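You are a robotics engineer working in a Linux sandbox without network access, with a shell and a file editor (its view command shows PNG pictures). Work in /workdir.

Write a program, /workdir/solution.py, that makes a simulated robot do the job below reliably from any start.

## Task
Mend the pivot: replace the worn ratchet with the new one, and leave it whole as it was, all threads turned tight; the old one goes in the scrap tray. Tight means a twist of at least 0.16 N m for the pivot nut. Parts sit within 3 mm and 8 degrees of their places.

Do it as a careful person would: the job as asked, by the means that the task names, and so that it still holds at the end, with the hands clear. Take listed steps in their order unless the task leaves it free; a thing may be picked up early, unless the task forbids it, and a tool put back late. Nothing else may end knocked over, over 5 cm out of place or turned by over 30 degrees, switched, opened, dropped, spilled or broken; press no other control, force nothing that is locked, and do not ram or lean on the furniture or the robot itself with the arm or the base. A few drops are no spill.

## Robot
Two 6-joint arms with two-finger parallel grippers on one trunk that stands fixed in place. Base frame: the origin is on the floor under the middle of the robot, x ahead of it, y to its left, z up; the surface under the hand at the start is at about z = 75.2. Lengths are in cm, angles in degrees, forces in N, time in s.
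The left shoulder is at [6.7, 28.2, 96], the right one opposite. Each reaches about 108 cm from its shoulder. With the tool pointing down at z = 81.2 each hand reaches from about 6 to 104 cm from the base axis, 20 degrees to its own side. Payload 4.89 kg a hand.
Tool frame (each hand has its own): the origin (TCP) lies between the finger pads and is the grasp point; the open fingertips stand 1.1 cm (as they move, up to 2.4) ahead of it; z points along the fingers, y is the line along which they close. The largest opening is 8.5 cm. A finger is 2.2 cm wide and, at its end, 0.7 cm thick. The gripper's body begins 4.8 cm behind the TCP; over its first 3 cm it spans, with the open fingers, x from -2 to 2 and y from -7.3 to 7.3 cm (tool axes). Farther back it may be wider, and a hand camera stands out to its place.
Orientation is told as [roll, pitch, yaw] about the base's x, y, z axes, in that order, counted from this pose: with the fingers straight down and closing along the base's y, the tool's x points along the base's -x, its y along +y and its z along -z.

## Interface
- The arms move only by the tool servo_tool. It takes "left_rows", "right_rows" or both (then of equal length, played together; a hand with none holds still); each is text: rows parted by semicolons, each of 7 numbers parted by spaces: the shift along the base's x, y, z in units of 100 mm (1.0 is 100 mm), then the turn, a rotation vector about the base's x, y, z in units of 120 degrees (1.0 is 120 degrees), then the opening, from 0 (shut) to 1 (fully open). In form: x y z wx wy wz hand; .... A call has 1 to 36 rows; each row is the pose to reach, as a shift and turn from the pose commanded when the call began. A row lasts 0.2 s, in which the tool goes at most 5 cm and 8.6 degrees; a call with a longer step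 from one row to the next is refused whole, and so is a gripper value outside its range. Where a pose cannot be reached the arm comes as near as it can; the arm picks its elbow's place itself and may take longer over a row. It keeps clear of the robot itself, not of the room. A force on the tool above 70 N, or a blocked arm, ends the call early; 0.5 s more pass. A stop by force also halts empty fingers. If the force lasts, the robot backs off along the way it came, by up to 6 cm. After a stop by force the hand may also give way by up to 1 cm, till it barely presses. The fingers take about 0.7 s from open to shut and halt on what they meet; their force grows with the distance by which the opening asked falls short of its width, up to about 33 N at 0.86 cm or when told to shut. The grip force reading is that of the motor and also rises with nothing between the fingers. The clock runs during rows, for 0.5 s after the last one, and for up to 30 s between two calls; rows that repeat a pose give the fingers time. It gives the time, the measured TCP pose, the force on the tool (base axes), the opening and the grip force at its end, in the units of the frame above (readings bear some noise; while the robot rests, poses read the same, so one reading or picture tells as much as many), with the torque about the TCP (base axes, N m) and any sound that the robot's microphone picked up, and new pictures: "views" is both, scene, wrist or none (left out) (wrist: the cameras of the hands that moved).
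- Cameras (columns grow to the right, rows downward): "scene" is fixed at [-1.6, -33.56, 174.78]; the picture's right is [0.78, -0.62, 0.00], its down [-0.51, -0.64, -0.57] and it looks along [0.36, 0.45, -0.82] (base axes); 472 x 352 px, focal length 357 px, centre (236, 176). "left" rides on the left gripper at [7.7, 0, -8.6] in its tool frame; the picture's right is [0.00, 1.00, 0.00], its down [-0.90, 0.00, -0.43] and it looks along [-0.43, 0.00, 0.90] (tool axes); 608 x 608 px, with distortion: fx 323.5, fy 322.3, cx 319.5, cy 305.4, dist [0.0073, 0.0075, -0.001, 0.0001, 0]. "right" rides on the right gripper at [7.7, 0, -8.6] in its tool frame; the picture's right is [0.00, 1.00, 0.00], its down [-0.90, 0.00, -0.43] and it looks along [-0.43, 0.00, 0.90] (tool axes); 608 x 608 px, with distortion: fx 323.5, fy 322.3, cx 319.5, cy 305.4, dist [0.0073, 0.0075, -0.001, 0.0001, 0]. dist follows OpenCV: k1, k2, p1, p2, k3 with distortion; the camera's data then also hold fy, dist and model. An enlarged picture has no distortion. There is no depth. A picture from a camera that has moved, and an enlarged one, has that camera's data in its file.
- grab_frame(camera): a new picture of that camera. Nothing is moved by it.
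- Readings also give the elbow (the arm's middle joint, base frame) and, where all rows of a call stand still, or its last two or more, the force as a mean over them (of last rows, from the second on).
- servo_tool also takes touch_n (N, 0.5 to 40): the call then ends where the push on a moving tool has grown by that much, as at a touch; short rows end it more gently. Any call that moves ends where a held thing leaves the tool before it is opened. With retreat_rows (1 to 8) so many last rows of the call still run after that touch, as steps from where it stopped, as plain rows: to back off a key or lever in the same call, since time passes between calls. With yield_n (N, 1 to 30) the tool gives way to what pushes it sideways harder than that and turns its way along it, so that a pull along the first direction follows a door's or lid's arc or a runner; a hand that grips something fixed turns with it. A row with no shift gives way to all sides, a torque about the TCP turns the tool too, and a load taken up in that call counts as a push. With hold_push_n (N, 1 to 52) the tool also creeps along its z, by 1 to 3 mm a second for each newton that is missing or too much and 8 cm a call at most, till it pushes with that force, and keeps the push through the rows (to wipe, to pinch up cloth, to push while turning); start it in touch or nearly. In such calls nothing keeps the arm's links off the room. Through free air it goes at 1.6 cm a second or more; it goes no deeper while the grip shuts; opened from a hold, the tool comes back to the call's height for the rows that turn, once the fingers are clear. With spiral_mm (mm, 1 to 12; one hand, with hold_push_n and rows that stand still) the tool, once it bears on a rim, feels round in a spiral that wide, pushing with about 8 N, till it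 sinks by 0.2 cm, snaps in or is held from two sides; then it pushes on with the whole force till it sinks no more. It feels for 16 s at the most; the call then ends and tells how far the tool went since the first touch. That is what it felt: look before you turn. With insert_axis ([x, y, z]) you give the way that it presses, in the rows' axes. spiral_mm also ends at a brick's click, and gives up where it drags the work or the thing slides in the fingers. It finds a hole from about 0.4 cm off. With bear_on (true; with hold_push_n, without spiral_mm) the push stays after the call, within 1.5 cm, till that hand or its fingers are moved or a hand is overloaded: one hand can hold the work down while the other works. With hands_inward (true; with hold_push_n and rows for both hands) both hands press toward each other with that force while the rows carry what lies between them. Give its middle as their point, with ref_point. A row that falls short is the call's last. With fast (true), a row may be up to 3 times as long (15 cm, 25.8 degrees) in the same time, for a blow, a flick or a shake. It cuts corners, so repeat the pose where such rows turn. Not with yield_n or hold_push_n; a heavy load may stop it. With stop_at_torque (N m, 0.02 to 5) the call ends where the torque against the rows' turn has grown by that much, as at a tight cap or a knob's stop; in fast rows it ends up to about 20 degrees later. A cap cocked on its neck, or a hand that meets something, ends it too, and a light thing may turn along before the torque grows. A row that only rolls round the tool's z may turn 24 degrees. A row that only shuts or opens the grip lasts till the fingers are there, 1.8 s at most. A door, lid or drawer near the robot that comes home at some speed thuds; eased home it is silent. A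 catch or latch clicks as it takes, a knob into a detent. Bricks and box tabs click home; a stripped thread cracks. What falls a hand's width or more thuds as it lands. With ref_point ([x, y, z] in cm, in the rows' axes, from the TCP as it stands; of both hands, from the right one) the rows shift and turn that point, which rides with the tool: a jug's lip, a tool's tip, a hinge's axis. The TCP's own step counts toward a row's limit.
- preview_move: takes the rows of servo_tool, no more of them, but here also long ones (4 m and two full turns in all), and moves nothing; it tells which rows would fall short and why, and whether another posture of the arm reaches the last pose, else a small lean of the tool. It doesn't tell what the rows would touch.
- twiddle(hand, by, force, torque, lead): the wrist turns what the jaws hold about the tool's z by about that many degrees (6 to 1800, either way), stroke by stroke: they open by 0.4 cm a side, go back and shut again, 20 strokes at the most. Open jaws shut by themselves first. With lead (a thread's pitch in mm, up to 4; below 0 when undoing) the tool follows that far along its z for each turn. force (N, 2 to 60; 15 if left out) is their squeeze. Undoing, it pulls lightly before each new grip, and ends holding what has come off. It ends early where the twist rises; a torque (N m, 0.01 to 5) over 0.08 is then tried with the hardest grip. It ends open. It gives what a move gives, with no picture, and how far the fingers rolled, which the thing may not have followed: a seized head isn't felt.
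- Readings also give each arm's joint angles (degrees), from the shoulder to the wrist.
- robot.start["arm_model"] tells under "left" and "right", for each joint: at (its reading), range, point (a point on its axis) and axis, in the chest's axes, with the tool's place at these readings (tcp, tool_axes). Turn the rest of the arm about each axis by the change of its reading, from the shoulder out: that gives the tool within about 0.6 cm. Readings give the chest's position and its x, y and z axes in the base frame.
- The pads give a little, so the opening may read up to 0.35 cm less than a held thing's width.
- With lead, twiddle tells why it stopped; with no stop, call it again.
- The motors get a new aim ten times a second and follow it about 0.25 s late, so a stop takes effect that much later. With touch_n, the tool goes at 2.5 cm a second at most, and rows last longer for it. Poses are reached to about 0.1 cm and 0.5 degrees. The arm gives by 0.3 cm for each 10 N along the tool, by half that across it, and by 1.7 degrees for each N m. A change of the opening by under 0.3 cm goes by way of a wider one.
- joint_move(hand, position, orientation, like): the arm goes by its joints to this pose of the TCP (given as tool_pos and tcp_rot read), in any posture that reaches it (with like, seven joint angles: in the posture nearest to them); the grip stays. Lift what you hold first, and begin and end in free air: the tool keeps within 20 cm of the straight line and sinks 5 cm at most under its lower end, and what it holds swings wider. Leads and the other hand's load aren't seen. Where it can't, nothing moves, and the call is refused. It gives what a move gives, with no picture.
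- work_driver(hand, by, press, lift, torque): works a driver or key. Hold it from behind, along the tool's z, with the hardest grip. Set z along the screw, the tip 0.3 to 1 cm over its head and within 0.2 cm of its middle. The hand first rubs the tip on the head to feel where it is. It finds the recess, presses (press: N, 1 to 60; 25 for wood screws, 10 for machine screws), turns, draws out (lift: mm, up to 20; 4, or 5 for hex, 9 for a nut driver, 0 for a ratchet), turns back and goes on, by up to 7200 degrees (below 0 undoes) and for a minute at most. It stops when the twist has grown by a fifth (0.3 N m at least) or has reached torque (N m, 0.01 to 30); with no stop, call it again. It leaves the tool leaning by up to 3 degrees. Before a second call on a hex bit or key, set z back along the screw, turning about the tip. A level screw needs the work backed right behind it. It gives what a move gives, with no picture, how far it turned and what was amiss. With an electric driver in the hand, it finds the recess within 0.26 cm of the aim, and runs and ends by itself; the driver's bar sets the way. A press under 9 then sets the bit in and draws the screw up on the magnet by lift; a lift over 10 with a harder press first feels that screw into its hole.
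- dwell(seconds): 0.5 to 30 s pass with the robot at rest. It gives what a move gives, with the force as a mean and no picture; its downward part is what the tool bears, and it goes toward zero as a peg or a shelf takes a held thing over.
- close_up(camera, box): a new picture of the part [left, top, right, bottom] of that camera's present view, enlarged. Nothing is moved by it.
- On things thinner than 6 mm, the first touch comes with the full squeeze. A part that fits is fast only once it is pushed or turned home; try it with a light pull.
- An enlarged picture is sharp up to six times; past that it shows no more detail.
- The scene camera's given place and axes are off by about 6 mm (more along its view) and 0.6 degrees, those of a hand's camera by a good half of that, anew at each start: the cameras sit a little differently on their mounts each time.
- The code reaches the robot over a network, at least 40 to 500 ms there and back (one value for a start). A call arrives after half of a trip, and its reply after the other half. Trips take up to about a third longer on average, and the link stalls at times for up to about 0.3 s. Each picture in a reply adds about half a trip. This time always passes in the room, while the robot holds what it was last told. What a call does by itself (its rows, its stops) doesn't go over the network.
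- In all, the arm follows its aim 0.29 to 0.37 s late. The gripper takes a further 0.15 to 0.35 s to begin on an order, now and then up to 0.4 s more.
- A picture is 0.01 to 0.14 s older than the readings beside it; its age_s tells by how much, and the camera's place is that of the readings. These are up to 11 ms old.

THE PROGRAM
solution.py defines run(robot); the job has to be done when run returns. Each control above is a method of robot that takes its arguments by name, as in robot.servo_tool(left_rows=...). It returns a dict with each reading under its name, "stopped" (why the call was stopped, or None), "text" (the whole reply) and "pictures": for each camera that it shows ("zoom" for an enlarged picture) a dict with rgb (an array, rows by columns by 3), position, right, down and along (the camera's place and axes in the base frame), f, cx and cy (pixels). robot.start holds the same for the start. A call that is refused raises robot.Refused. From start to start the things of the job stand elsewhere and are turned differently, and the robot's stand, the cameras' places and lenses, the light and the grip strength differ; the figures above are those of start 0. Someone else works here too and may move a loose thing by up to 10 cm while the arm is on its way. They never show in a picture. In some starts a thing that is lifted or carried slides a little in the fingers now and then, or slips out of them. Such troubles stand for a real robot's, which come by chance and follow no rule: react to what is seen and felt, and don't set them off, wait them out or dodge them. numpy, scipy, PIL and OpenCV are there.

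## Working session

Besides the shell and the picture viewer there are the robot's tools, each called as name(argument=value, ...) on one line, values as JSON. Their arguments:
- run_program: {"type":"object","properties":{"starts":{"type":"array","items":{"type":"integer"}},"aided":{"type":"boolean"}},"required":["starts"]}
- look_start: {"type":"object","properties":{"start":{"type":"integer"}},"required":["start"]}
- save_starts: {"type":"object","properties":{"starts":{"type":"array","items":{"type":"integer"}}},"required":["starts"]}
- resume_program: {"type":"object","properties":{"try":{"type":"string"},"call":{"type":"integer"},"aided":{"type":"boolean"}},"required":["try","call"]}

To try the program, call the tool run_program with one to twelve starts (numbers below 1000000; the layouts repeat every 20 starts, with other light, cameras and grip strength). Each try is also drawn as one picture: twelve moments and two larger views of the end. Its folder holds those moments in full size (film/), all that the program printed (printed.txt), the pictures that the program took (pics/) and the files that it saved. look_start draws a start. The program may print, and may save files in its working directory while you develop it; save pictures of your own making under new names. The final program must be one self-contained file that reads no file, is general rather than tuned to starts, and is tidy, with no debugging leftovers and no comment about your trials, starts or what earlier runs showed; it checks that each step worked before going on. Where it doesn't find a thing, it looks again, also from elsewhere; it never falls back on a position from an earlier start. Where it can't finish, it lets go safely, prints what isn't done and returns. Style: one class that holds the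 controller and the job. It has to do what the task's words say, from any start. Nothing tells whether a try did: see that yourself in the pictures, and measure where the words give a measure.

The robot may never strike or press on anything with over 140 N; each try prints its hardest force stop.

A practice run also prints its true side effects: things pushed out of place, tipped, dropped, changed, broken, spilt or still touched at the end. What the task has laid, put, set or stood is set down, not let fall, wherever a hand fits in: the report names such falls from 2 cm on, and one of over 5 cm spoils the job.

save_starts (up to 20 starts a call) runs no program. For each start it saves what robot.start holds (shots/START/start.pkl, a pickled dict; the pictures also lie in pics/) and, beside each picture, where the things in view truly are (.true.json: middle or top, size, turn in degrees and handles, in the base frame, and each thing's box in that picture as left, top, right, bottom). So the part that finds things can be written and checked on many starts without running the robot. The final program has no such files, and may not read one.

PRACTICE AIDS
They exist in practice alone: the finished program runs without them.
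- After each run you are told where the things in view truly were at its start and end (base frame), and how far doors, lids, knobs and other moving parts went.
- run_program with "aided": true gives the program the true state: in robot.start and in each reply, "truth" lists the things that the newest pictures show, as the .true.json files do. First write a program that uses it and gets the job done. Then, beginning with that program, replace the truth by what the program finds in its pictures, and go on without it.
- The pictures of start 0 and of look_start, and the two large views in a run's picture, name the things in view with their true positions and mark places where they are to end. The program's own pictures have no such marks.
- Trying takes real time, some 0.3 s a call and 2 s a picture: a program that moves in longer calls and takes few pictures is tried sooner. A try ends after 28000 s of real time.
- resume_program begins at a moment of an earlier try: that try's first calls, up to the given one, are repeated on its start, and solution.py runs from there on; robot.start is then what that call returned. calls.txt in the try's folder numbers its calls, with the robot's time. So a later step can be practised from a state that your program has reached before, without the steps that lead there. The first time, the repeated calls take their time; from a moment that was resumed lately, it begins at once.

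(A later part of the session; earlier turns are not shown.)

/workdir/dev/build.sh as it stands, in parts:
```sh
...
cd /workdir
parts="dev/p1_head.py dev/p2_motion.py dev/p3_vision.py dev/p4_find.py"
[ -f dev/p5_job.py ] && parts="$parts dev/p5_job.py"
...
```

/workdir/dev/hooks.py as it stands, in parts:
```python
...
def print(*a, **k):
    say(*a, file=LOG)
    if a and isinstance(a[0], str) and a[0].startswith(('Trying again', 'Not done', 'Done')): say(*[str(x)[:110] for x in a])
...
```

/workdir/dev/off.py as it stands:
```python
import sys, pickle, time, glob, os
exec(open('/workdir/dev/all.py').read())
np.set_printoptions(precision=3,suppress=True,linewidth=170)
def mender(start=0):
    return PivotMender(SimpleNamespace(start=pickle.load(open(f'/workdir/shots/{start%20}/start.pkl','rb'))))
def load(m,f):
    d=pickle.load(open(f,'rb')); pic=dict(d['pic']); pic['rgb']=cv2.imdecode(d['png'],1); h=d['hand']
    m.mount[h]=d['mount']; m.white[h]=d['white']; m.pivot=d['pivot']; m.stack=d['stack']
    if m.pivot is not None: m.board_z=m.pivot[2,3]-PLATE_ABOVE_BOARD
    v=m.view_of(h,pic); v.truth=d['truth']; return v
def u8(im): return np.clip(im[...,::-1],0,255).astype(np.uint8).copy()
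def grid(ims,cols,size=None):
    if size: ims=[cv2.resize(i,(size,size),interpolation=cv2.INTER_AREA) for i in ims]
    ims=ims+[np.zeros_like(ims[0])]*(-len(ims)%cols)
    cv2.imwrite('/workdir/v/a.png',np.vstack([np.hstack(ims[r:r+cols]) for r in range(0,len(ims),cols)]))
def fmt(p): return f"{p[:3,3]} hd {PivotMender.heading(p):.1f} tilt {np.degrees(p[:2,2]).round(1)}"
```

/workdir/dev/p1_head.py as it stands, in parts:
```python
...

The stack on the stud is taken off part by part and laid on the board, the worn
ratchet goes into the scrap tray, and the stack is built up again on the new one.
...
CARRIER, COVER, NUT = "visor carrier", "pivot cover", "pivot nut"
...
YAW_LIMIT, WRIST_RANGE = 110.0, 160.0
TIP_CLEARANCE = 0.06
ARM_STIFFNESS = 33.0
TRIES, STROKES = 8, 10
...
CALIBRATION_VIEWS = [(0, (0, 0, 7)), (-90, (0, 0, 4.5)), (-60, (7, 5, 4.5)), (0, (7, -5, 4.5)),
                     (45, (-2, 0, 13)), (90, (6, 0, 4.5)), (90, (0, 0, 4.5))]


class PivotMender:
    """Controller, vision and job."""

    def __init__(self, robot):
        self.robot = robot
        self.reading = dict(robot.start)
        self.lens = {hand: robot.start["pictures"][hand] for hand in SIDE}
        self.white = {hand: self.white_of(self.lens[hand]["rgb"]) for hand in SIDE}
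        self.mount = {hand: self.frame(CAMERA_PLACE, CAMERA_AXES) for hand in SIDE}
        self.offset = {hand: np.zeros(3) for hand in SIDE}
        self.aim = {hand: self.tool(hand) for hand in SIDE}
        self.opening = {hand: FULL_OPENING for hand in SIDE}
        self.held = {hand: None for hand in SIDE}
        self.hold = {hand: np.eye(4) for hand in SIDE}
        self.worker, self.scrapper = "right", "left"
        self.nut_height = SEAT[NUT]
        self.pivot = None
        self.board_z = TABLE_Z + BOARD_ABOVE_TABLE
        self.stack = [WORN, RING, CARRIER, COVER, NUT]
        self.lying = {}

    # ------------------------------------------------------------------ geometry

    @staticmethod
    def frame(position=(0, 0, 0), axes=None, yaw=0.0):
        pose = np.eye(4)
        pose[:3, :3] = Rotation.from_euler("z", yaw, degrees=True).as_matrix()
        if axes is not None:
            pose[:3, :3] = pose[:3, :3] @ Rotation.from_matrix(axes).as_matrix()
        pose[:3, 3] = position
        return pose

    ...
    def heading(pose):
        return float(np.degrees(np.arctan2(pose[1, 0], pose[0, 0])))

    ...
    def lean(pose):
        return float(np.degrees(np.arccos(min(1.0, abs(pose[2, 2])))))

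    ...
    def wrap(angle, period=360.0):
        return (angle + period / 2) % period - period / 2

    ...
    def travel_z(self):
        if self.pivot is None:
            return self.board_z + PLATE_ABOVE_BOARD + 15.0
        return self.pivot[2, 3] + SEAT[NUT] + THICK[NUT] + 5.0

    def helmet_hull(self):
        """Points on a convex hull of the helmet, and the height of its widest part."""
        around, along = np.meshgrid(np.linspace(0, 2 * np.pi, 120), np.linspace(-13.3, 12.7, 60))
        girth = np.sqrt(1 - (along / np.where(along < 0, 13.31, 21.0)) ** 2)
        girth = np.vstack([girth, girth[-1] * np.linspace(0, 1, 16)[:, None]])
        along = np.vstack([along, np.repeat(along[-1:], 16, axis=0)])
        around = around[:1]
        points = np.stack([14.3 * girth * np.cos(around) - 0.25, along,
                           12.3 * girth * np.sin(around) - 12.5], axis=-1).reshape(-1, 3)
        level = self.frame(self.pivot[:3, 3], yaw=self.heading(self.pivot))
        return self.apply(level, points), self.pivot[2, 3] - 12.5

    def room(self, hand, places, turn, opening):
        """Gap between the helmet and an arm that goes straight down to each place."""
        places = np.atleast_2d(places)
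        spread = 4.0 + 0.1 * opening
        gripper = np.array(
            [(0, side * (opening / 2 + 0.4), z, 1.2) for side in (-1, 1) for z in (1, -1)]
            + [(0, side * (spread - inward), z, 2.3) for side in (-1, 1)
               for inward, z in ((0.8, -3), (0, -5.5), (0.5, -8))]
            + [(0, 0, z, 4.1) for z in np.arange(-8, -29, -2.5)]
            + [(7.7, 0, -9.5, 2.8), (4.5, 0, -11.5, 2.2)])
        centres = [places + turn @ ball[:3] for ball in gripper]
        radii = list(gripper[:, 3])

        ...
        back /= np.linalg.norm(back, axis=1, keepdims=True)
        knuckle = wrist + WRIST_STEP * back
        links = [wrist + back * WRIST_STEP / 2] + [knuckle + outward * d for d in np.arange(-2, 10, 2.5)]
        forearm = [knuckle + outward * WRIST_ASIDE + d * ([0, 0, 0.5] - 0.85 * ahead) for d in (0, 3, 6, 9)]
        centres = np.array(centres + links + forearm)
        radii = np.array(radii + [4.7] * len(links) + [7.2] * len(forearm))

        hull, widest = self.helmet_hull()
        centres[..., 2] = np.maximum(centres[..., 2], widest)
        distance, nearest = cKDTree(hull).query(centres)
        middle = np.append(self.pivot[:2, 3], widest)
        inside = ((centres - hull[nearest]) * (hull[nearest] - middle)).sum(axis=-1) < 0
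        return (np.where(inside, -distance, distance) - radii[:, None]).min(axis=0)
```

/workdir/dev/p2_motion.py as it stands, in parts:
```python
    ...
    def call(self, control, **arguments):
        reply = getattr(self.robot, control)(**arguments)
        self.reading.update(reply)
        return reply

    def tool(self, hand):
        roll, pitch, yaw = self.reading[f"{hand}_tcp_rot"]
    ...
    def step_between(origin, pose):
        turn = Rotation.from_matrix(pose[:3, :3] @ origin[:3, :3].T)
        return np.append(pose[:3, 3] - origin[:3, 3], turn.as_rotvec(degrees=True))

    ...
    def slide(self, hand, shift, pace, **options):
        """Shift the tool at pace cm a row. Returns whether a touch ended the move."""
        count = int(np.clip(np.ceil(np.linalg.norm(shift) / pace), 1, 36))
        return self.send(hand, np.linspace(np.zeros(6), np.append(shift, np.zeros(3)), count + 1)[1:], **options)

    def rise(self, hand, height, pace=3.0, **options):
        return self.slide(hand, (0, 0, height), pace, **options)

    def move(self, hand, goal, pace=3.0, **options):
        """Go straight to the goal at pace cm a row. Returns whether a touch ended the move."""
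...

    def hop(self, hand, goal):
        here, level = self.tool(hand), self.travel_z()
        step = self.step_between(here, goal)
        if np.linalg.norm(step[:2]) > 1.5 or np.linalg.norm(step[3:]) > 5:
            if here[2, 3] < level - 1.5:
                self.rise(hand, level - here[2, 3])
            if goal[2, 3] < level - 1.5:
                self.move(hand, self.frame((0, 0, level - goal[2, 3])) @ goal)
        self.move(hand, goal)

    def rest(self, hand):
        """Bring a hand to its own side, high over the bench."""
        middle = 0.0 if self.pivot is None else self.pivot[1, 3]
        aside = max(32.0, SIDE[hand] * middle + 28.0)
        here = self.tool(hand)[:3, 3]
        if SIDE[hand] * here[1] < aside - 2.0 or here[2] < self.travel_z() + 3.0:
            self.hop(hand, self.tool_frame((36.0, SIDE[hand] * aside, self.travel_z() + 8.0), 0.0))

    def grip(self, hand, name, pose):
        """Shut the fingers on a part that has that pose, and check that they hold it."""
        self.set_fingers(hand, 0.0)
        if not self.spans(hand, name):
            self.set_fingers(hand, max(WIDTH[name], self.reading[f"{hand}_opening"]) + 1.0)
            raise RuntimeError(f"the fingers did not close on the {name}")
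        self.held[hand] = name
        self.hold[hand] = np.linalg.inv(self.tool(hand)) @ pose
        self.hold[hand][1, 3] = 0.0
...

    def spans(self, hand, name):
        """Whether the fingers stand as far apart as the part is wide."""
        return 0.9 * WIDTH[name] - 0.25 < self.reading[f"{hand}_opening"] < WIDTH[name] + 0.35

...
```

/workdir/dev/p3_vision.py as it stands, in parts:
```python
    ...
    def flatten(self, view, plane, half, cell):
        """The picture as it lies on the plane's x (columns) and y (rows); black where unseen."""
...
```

```bash
cd /workdir; ls runs/016_start0/pics | tr '\n' ' ' | cut -c1-1500; echo; cat > dev/t13.py <<'E'
exec(open('/workdir/dev/off.py').read())
m=mender(0)
ims=[]
for f in ['016_start0/v041.pkl','016_start0/v089.pkl','016_start0/v164.pkl','016_start0/v242.pkl']:
    v=load(m,'/workdir/runs/'+f); ims.append(u8(v.image)); print(f, fmt(v.tool))
grid(ims,2,600)
E
python3 dev/t13.py
```

```text
000_left.json 000_left.png 000_right.json 000_right.png 000_scene.json 000_scene.png 002_right.json 002_right.png 003_zoom.json 003_zoom.png 007_zoom.json 007_zoom.png 010_zoom.json 010_zoom.png 012_zoom.json 012_zoom.png 014_zoom.json 014_zoom.png 017_zoom.json 017_zoom.png 019_zoom.json 019_zoom.png 022_zoom.json 022_zoom.png 030_zoom.json 030_zoom.png 033_zoom.json 033_zoom.png 035_zoom.json 035_zoom.png 038_zoom.json 038_zoom.png 040_zoom.json 040_zoom.png 043_zoom.json 043_zoom.png 045_zoom.json 045_zoom.png 052_right.json 052_right.png 053_zoom.json 053_zoom.png 056_zoom.json 056_zoom.png 066_scene.json 066_scene.png 071_scene.json 071_scene.png 076_scene.json 076_scene.png 081_scene.json 081_scene.png 086_scene.json 086_scene.png 091_scene.json 091_scene.png 096_scene.json 096_scene.png 103_scene.json 103_scene.png 111_right.json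 111_right.png 119_zoom.json 119_zoom.png 123_zoom.json 123_zoom.png 131_right.json 131_right.png 138_right.json 138_right.png 146_zoom.json 146_zoom.png 149_zoom.json 149_zoom.png 157_right.json 157_right.png 165_zoom.json 165_zoom.png 169_zoom.json 169_zoom.png 177_right.json 177_right.png 184_zoom.json 184_zoom.png 189_zoom.json 189_zoom.png 197_left.json 197_left.png 204_zoom.json 204_zoom.png 210_zoom.json 210_zoom.png 212_zoom.json 212_zoom.png 220_zoom.json 220_zoom.png 221_zoom.json 221_zoom.png 228_zoom.json 228_zoom.png 232_zoom.json 232_zoom.png 234_zoom.json 234_zoom.png 242_zoom.json 242_zoom.png 243_zoom.json 243_zoom.png 251_zoom

016_start0/v041.pkl [ 27.75  -14.669 111.918] hd -90.1 tilt [-0.2  0.1]
016_start0/v089.pkl [ 32.729  -7.643 111.851] hd -179.8 tilt [-0.1  0.1]
016_start0/v164.pkl [ 29.126  21.764 111.795] hd -179.9 tilt [-0.6 -0. ]
016_start0/v242.pkl [ 31.878 -15.794  85.719] hd -89.9 tilt [-0.2 -0.2]
```

View /workdir/v/a.png

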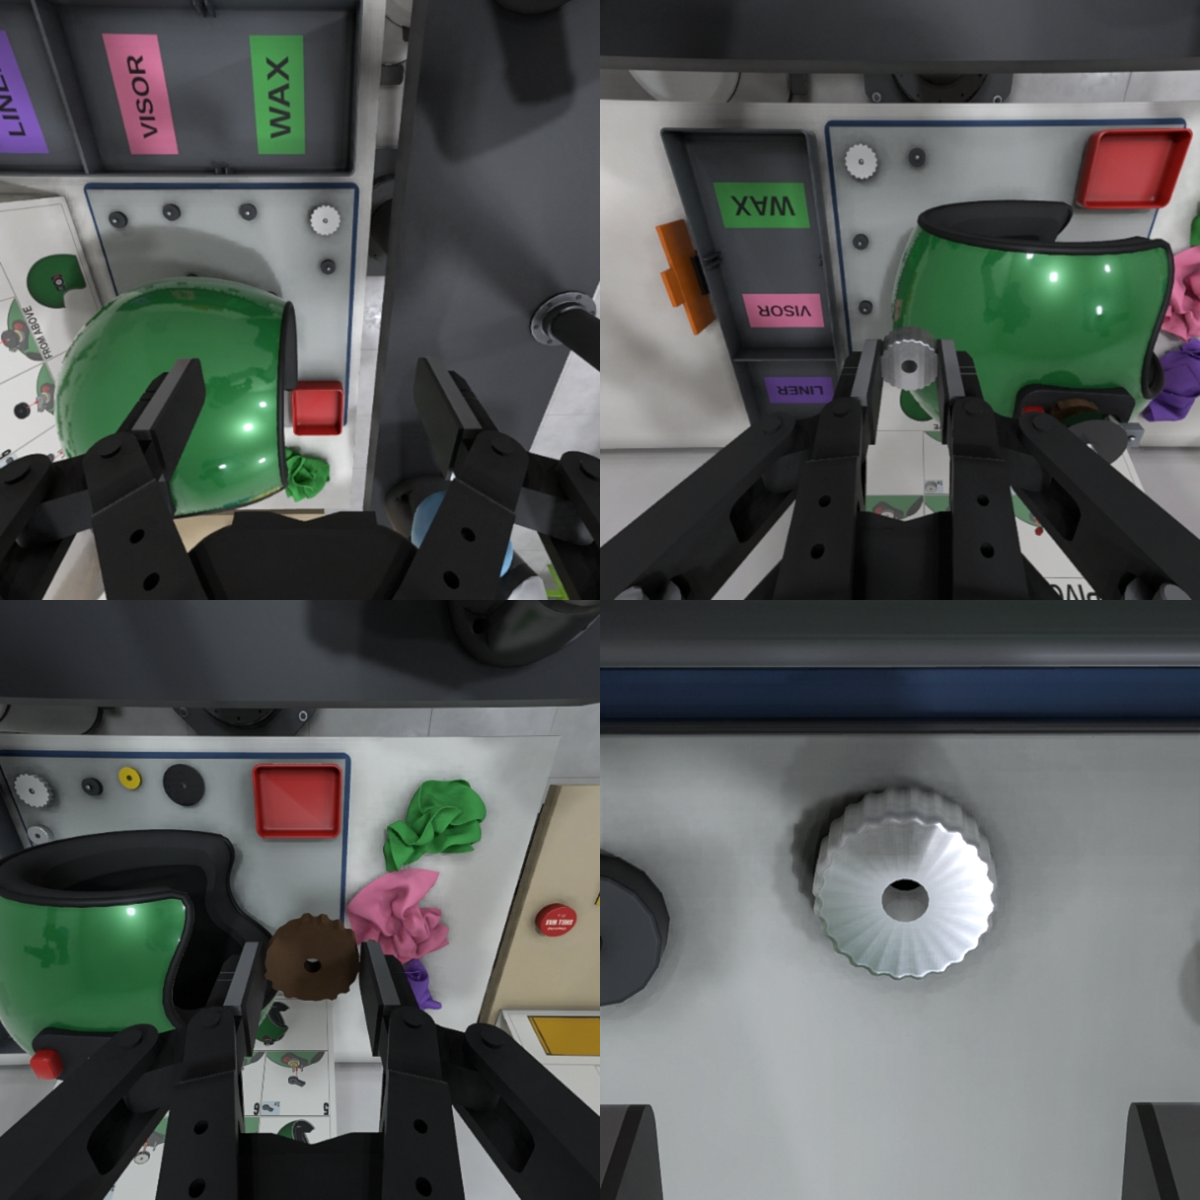

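```bash
cd /workdir; cat > dev/t14.py <<'E'
exec(open('/workdir/dev/off.py').read())
m=mender(0)
ims=[]
for s in range(6):
    fs=sorted(glob.glob(f'/workdir/runs/016_start{s}/v*.pkl'))
    # first survey with a held nut
    for f in fs:
        v=load(m,f)
        if v.image.shape[0]==608 and v.focal[0]<400 and NUT not in m.stack and v.hand=='right' and abs(m.wrap(m.heading(v.tool)-180))<10:
            im=u8(v.image); cv2.putText(im,f"{s} {m.pivot[:2,3].round(0)}",(10,30),0,.8,(0,255,255),2); ims.append(im); print(f); break
grid(ims,3,500)
E
python3 dev/t14.py; python3 - <<'E'
import cv2,numpy as np
ims=[cv2.imread(f'/workdir/shots/{s}/pics/000_scene.png') for s in range(6)]
cv2.imwrite('/workdir/v/b.png',np.vstack([np.hstack(ims[:3]),np.hstack(ims[3:])]))
E
```

```text
/workdir/runs/016_start0/v089.pkl
/workdir/runs/016_start1/v091.pkl
/workdir/runs/016_start2/v084.pkl
/workdir/runs/016_start3/v091.pkl
/workdir/runs/016_start4/v089.pkl
/workdir/runs/016_start5/v091.pkl
```

View /workdir/v/a.png

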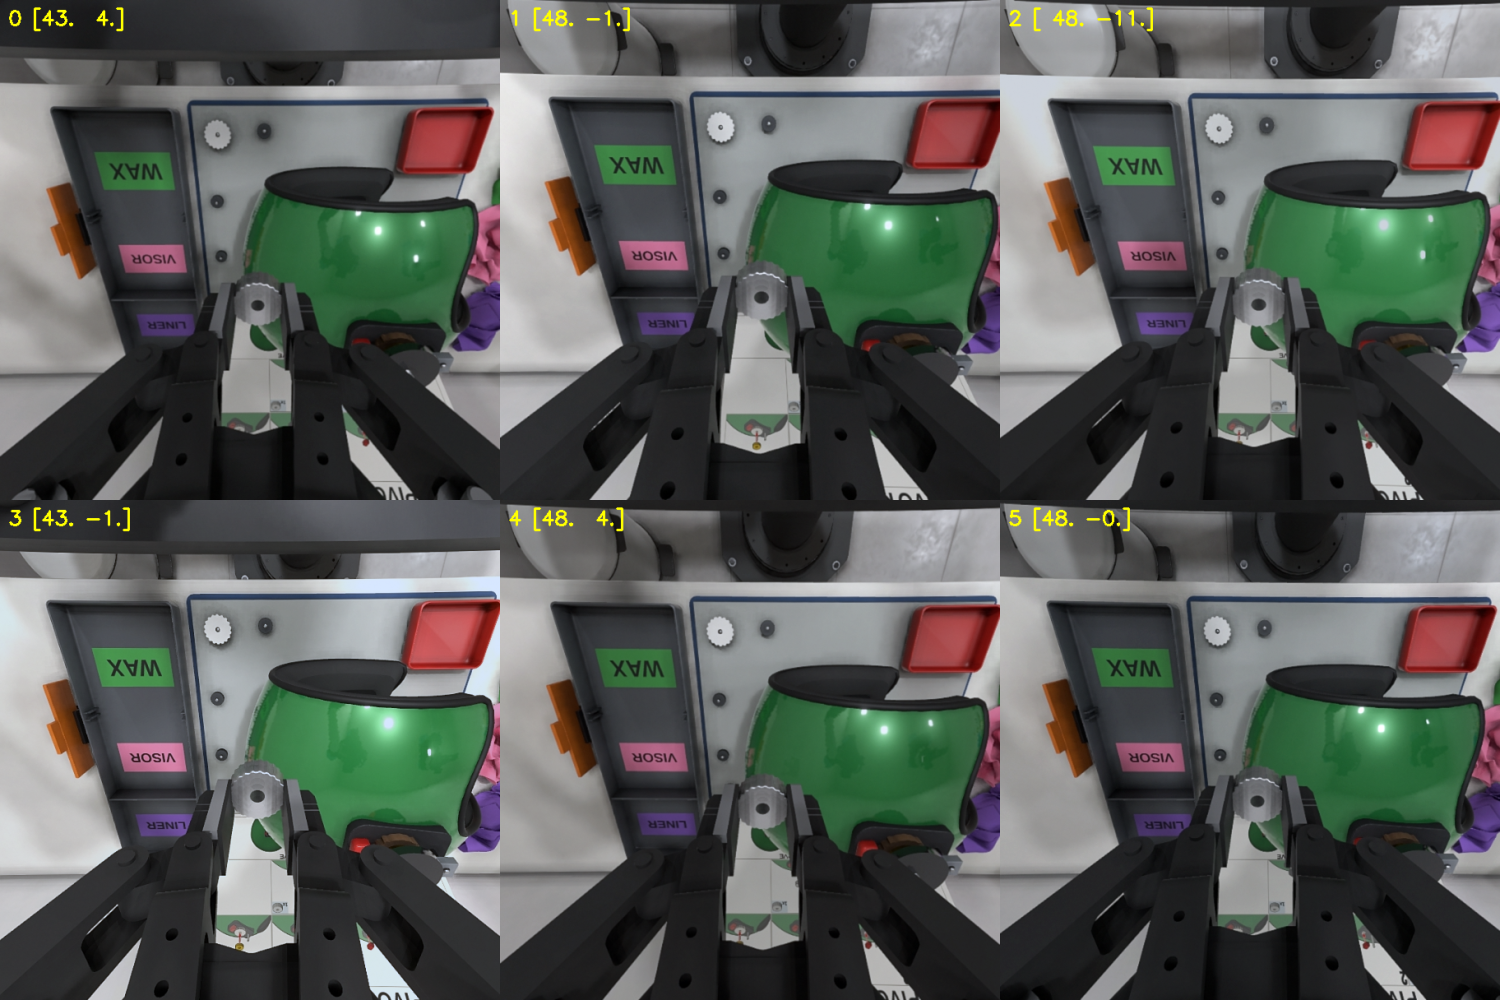

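View /workdir/v/b.png

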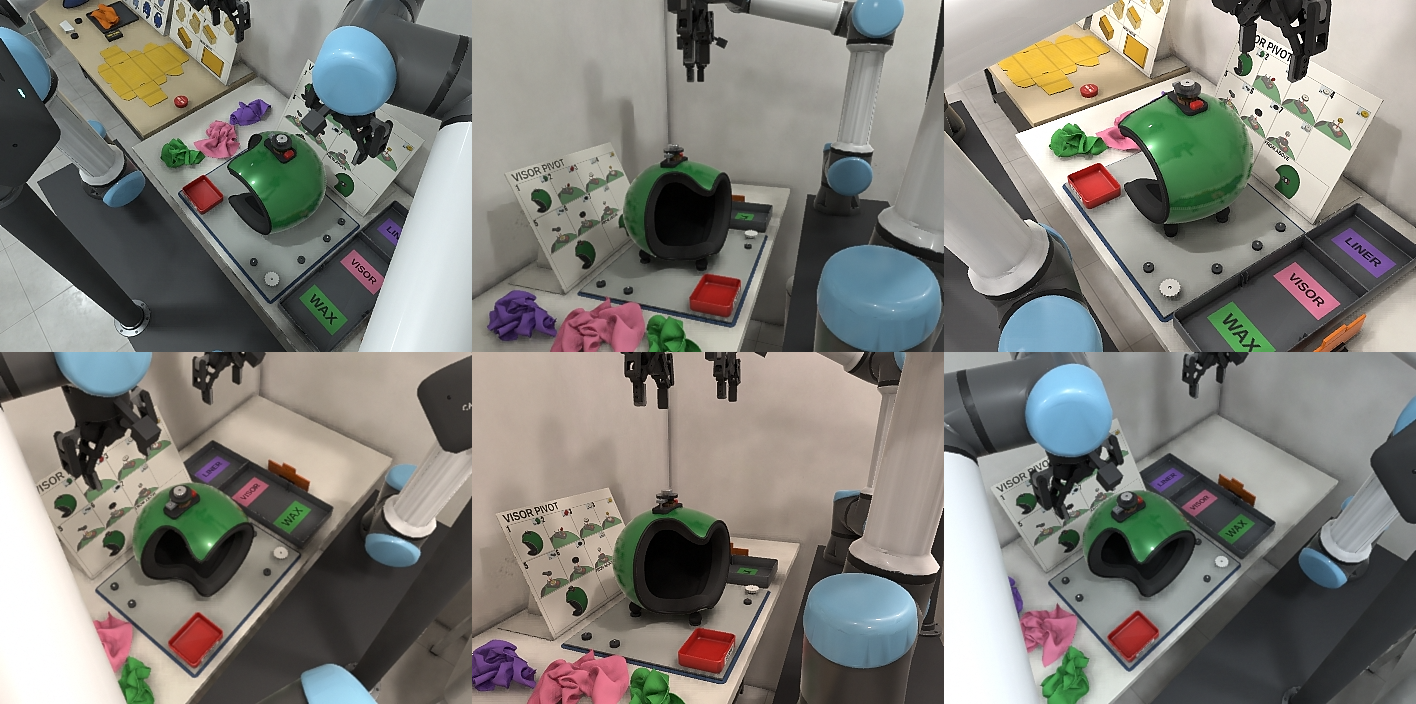

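```bash
cd /workdir; cat > dev/t15.py <<'E'
exec(open('/workdir/dev/off.py').read())
ims=[]
for s,piv in ((3,(42.9,-0.6)),(5,(47.9,-0.6))):
    m=mender(s); pic=m.robot.start['pictures']['scene']
    cam=m.frame(pic['position'],np.column_stack([pic[k] for k in ('right','down','along')]))
    v=SimpleNamespace(camera=cam,image=pic['rgb'].astype(np.float32),focal=np.array([pic['f']]*2),centre=np.array([pic['cx'],pic['cy']])-.5,dist=np.zeros(5))
    flat=u8(m.flatten(v,m.frame((piv[0],piv[1]-30,75.2)),60,0.16))
    for t in range(-50,51,10):
        p=int((t+60)/0.16); cv2.line(flat,(p,0),(p,750),(0,255,255),1); cv2.putText(flat,str(t),(p+2,12),0,.45,(0,0,255),1)
        cv2.line(flat,(0,p),(750,p),(0,255,255),1); cv2.putText(flat,str(t-30),(2,p-2),0,.45,(0,0,255),1)
    ims.append(flat)
grid(ims,2)
E
python3 dev/t15.py
```

```text
(no output)
```

View /workdir/v/a.png

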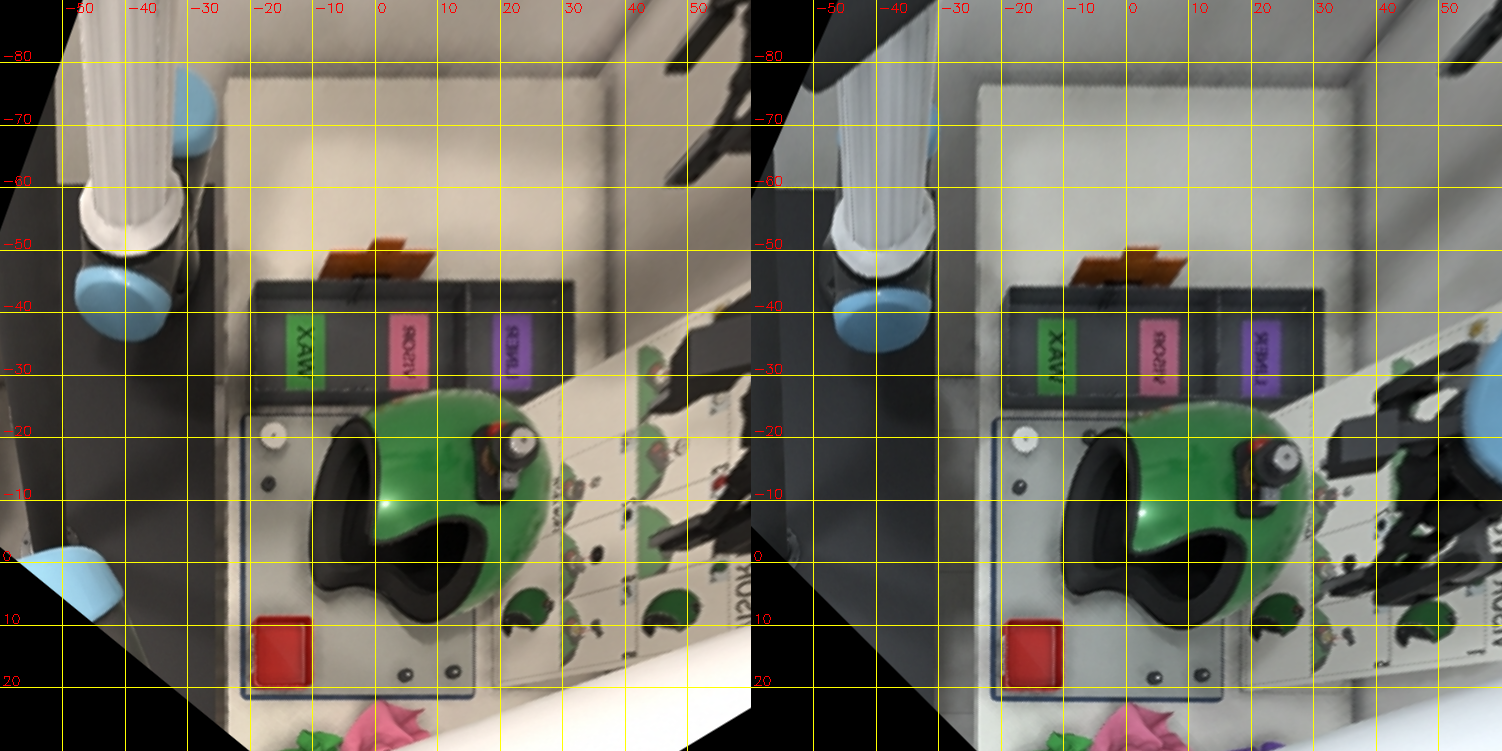

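```bash
cd /workdir; cp -r dev dev_016; python3 - <<'E'
import re
def sub(f, a, b, count=1):
    s=open(f).read(); assert a in s, (f, a[:60]); open(f,'w').write(s.replace(a,b,count))
def cut(f, start, end, new):
    s=open(f).read(); i=s.index(start); j=s.index(end,i) if end else len(s); open(f,'w').write(s[:i]+new+s[j:])

f='dev/p1_head.py'
sub(f,'laid on the board','laid on the bench')
sub(f,'TIP_CLEARANCE = 0.06\n','FINGER_WIDTH, TIP_CLEARANCE = 2.2, 0.06\nRUN_IN, ASKEW = 12.0, 7.0\nSLANTS = (0.0, 12.0, 22.0, 30.0, 36.0)\n')
sub(f,'''                     (45, (-2, 0, 13)), (90, (6, 0, 4.5)), (90, (0, 0, 4.5))]
''','''                     (45, (-2, 0, 13)), (90, (6, 0, 4.5)), (90, (0, 0, 4.5))]
# Where a hand looks over the bench from: ahead of the pivot, and out to its own side.
PARKING_VIEWS = {"right": [(8, 54), (2, 20)], "left": [(2, 20)]}
SEARCH_VIEWS = {"right": [(-15, 19), (6, 22), (-20, 2), (-4, 36), (-8, 56), (14, 56)],
                "left": [(-15, 19), (6, 22), (-20, 2), (-4, 34)]}
''')
sub(f,'''        self.lying = {}
''','''        self.lying = {}
        self.last_seen = {}
        self.grips_tried = []
''')
sub(f,'np.linspace(-13.3, 12.7, 60)','np.linspace(-13.3, 14.0, 60)')
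sub(f,'np.where(along < 0, 13.31, 21.0)','np.where(along < 0, 13.31, 23.0)')
sub(f,'''    def room(self, hand, places, turn, opening):
        """Gap between the helmet and an arm that goes straight down to each place."""
        places = np.atleast_2d(places)
        spread = 4.0 + 0.1 * opening
''','''    def room(self, hand, tool, opening):
        """Gap between the helmet and an arm that goes down and then in along the tool to that pose."""
        turn = tool[:3, :3]
        places = tool[:3, 3] - np.outer(np.linspace(0, RUN_IN, 9), turn[:, 2])
        spread = 4.0 + 0.1 * opening
''')
sub(f,'centres[..., 2] = np.maximum(centres[..., 2], widest)','centres[:, -1, 2] = np.maximum(centres[:, -1, 2], widest)')
sub(f,'return (np.where(inside, -distance, distance) - radii[:, None]).min(axis=0)','return float((np.where(inside, -distance, distance) - radii[:, None]).min())')

f='dev/p2_motion.py'
sub(f,'''        reply = getattr(self.robot, control)(**arguments)
''','''        try:
            reply = getattr(self.robot, control)(**arguments)
        except self.robot.Refused as refusal:
            raise RuntimeError(f"the robot refused: {refusal}") from refusal
''')
cut(f,'    def hop(self','    def rest(self','''    def hop(self, hand, goal):
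        """Go to the goal; a leaning tool comes in along its axis, and a tight place is felt for."""
        step = self.step_between(self.tool(hand), goal)
        along = np.linalg.norm(np.cross(step[:3], goal[:3, 2])) < 1.5 and np.linalg.norm(step[3:]) < 5
        if not along:
            self.withdraw(hand)
        way = [goal]
        if not along and goal[2, 3] < self.travel_z() - 1.5:
            if self.lean(goal) > ASKEW:
                way.insert(0, goal @ self.frame((0, 0, -RUN_IN / 2)))
            self.move(hand, self.frame((0, 0, self.travel_z() - way[0][2, 3])) @ way[0])
        tight = goal[2, 3] < self.travel_z() - 8.0 and self.room(hand, goal, self.opening[hand]) < 2.5
        for pose in way:
            if self.move(hand, pose, **({"pace": 1.0, "touch_n": 8.0} if tight else {})):
                raise RuntimeError(f"the {hand} hand met something on its way down")

    def withdraw(self, hand):
        """Lift a hand to the travelling level; a leaning tool first comes out along its axis."""
        tool = self.tool(hand)
        if self.lean(tool) > ASKEW and tool[2, 3] < self.board_z + RUN_IN:
            self.slide(hand, (tool[2, 3] - self.board_z - RUN_IN) / tool[2, 2] * -tool[:3, 2], 1.5)
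        short = self.travel_z() - self.tool(hand)[2, 3]
        if short > 1.0:
            self.rise(hand, short)

''')
sub(f,'''    def spans(self''','''    def slant(self, hand):
        """How far the tool must lean toward its camera for the held part to be level."""
        up = self.hold[hand][:3, 2]
        slant = float(np.degrees(np.arctan2(-up[0], -up[2])))
        return slant if abs(slant) > ASKEW else 0.0

    def spans(self''')
E
grep -n "RUN_IN" dev/p*.py
```

```text
dev/p1_head.py:52:RUN_IN, ASKEW = 12.0, 7.0
dev/p1_head.py:160:        places = tool[:3, 3] - np.outer(np.linspace(0, RUN_IN, 9), turn[:, 2])
dev/p2_motion.py:96:                way.insert(0, goal @ self.frame((0, 0, -RUN_IN / 2)))
dev/p2_motion.py:106:        if self.lean(tool) > ASKEW and tool[2, 3] < self.board_z + RUN_IN:
dev/p2_motion.py:107:            self.slide(hand, (tool[2, 3] - self.board_z - RUN_IN) / tool[2, 2] * -tool[:3, 2], 1.5)
```

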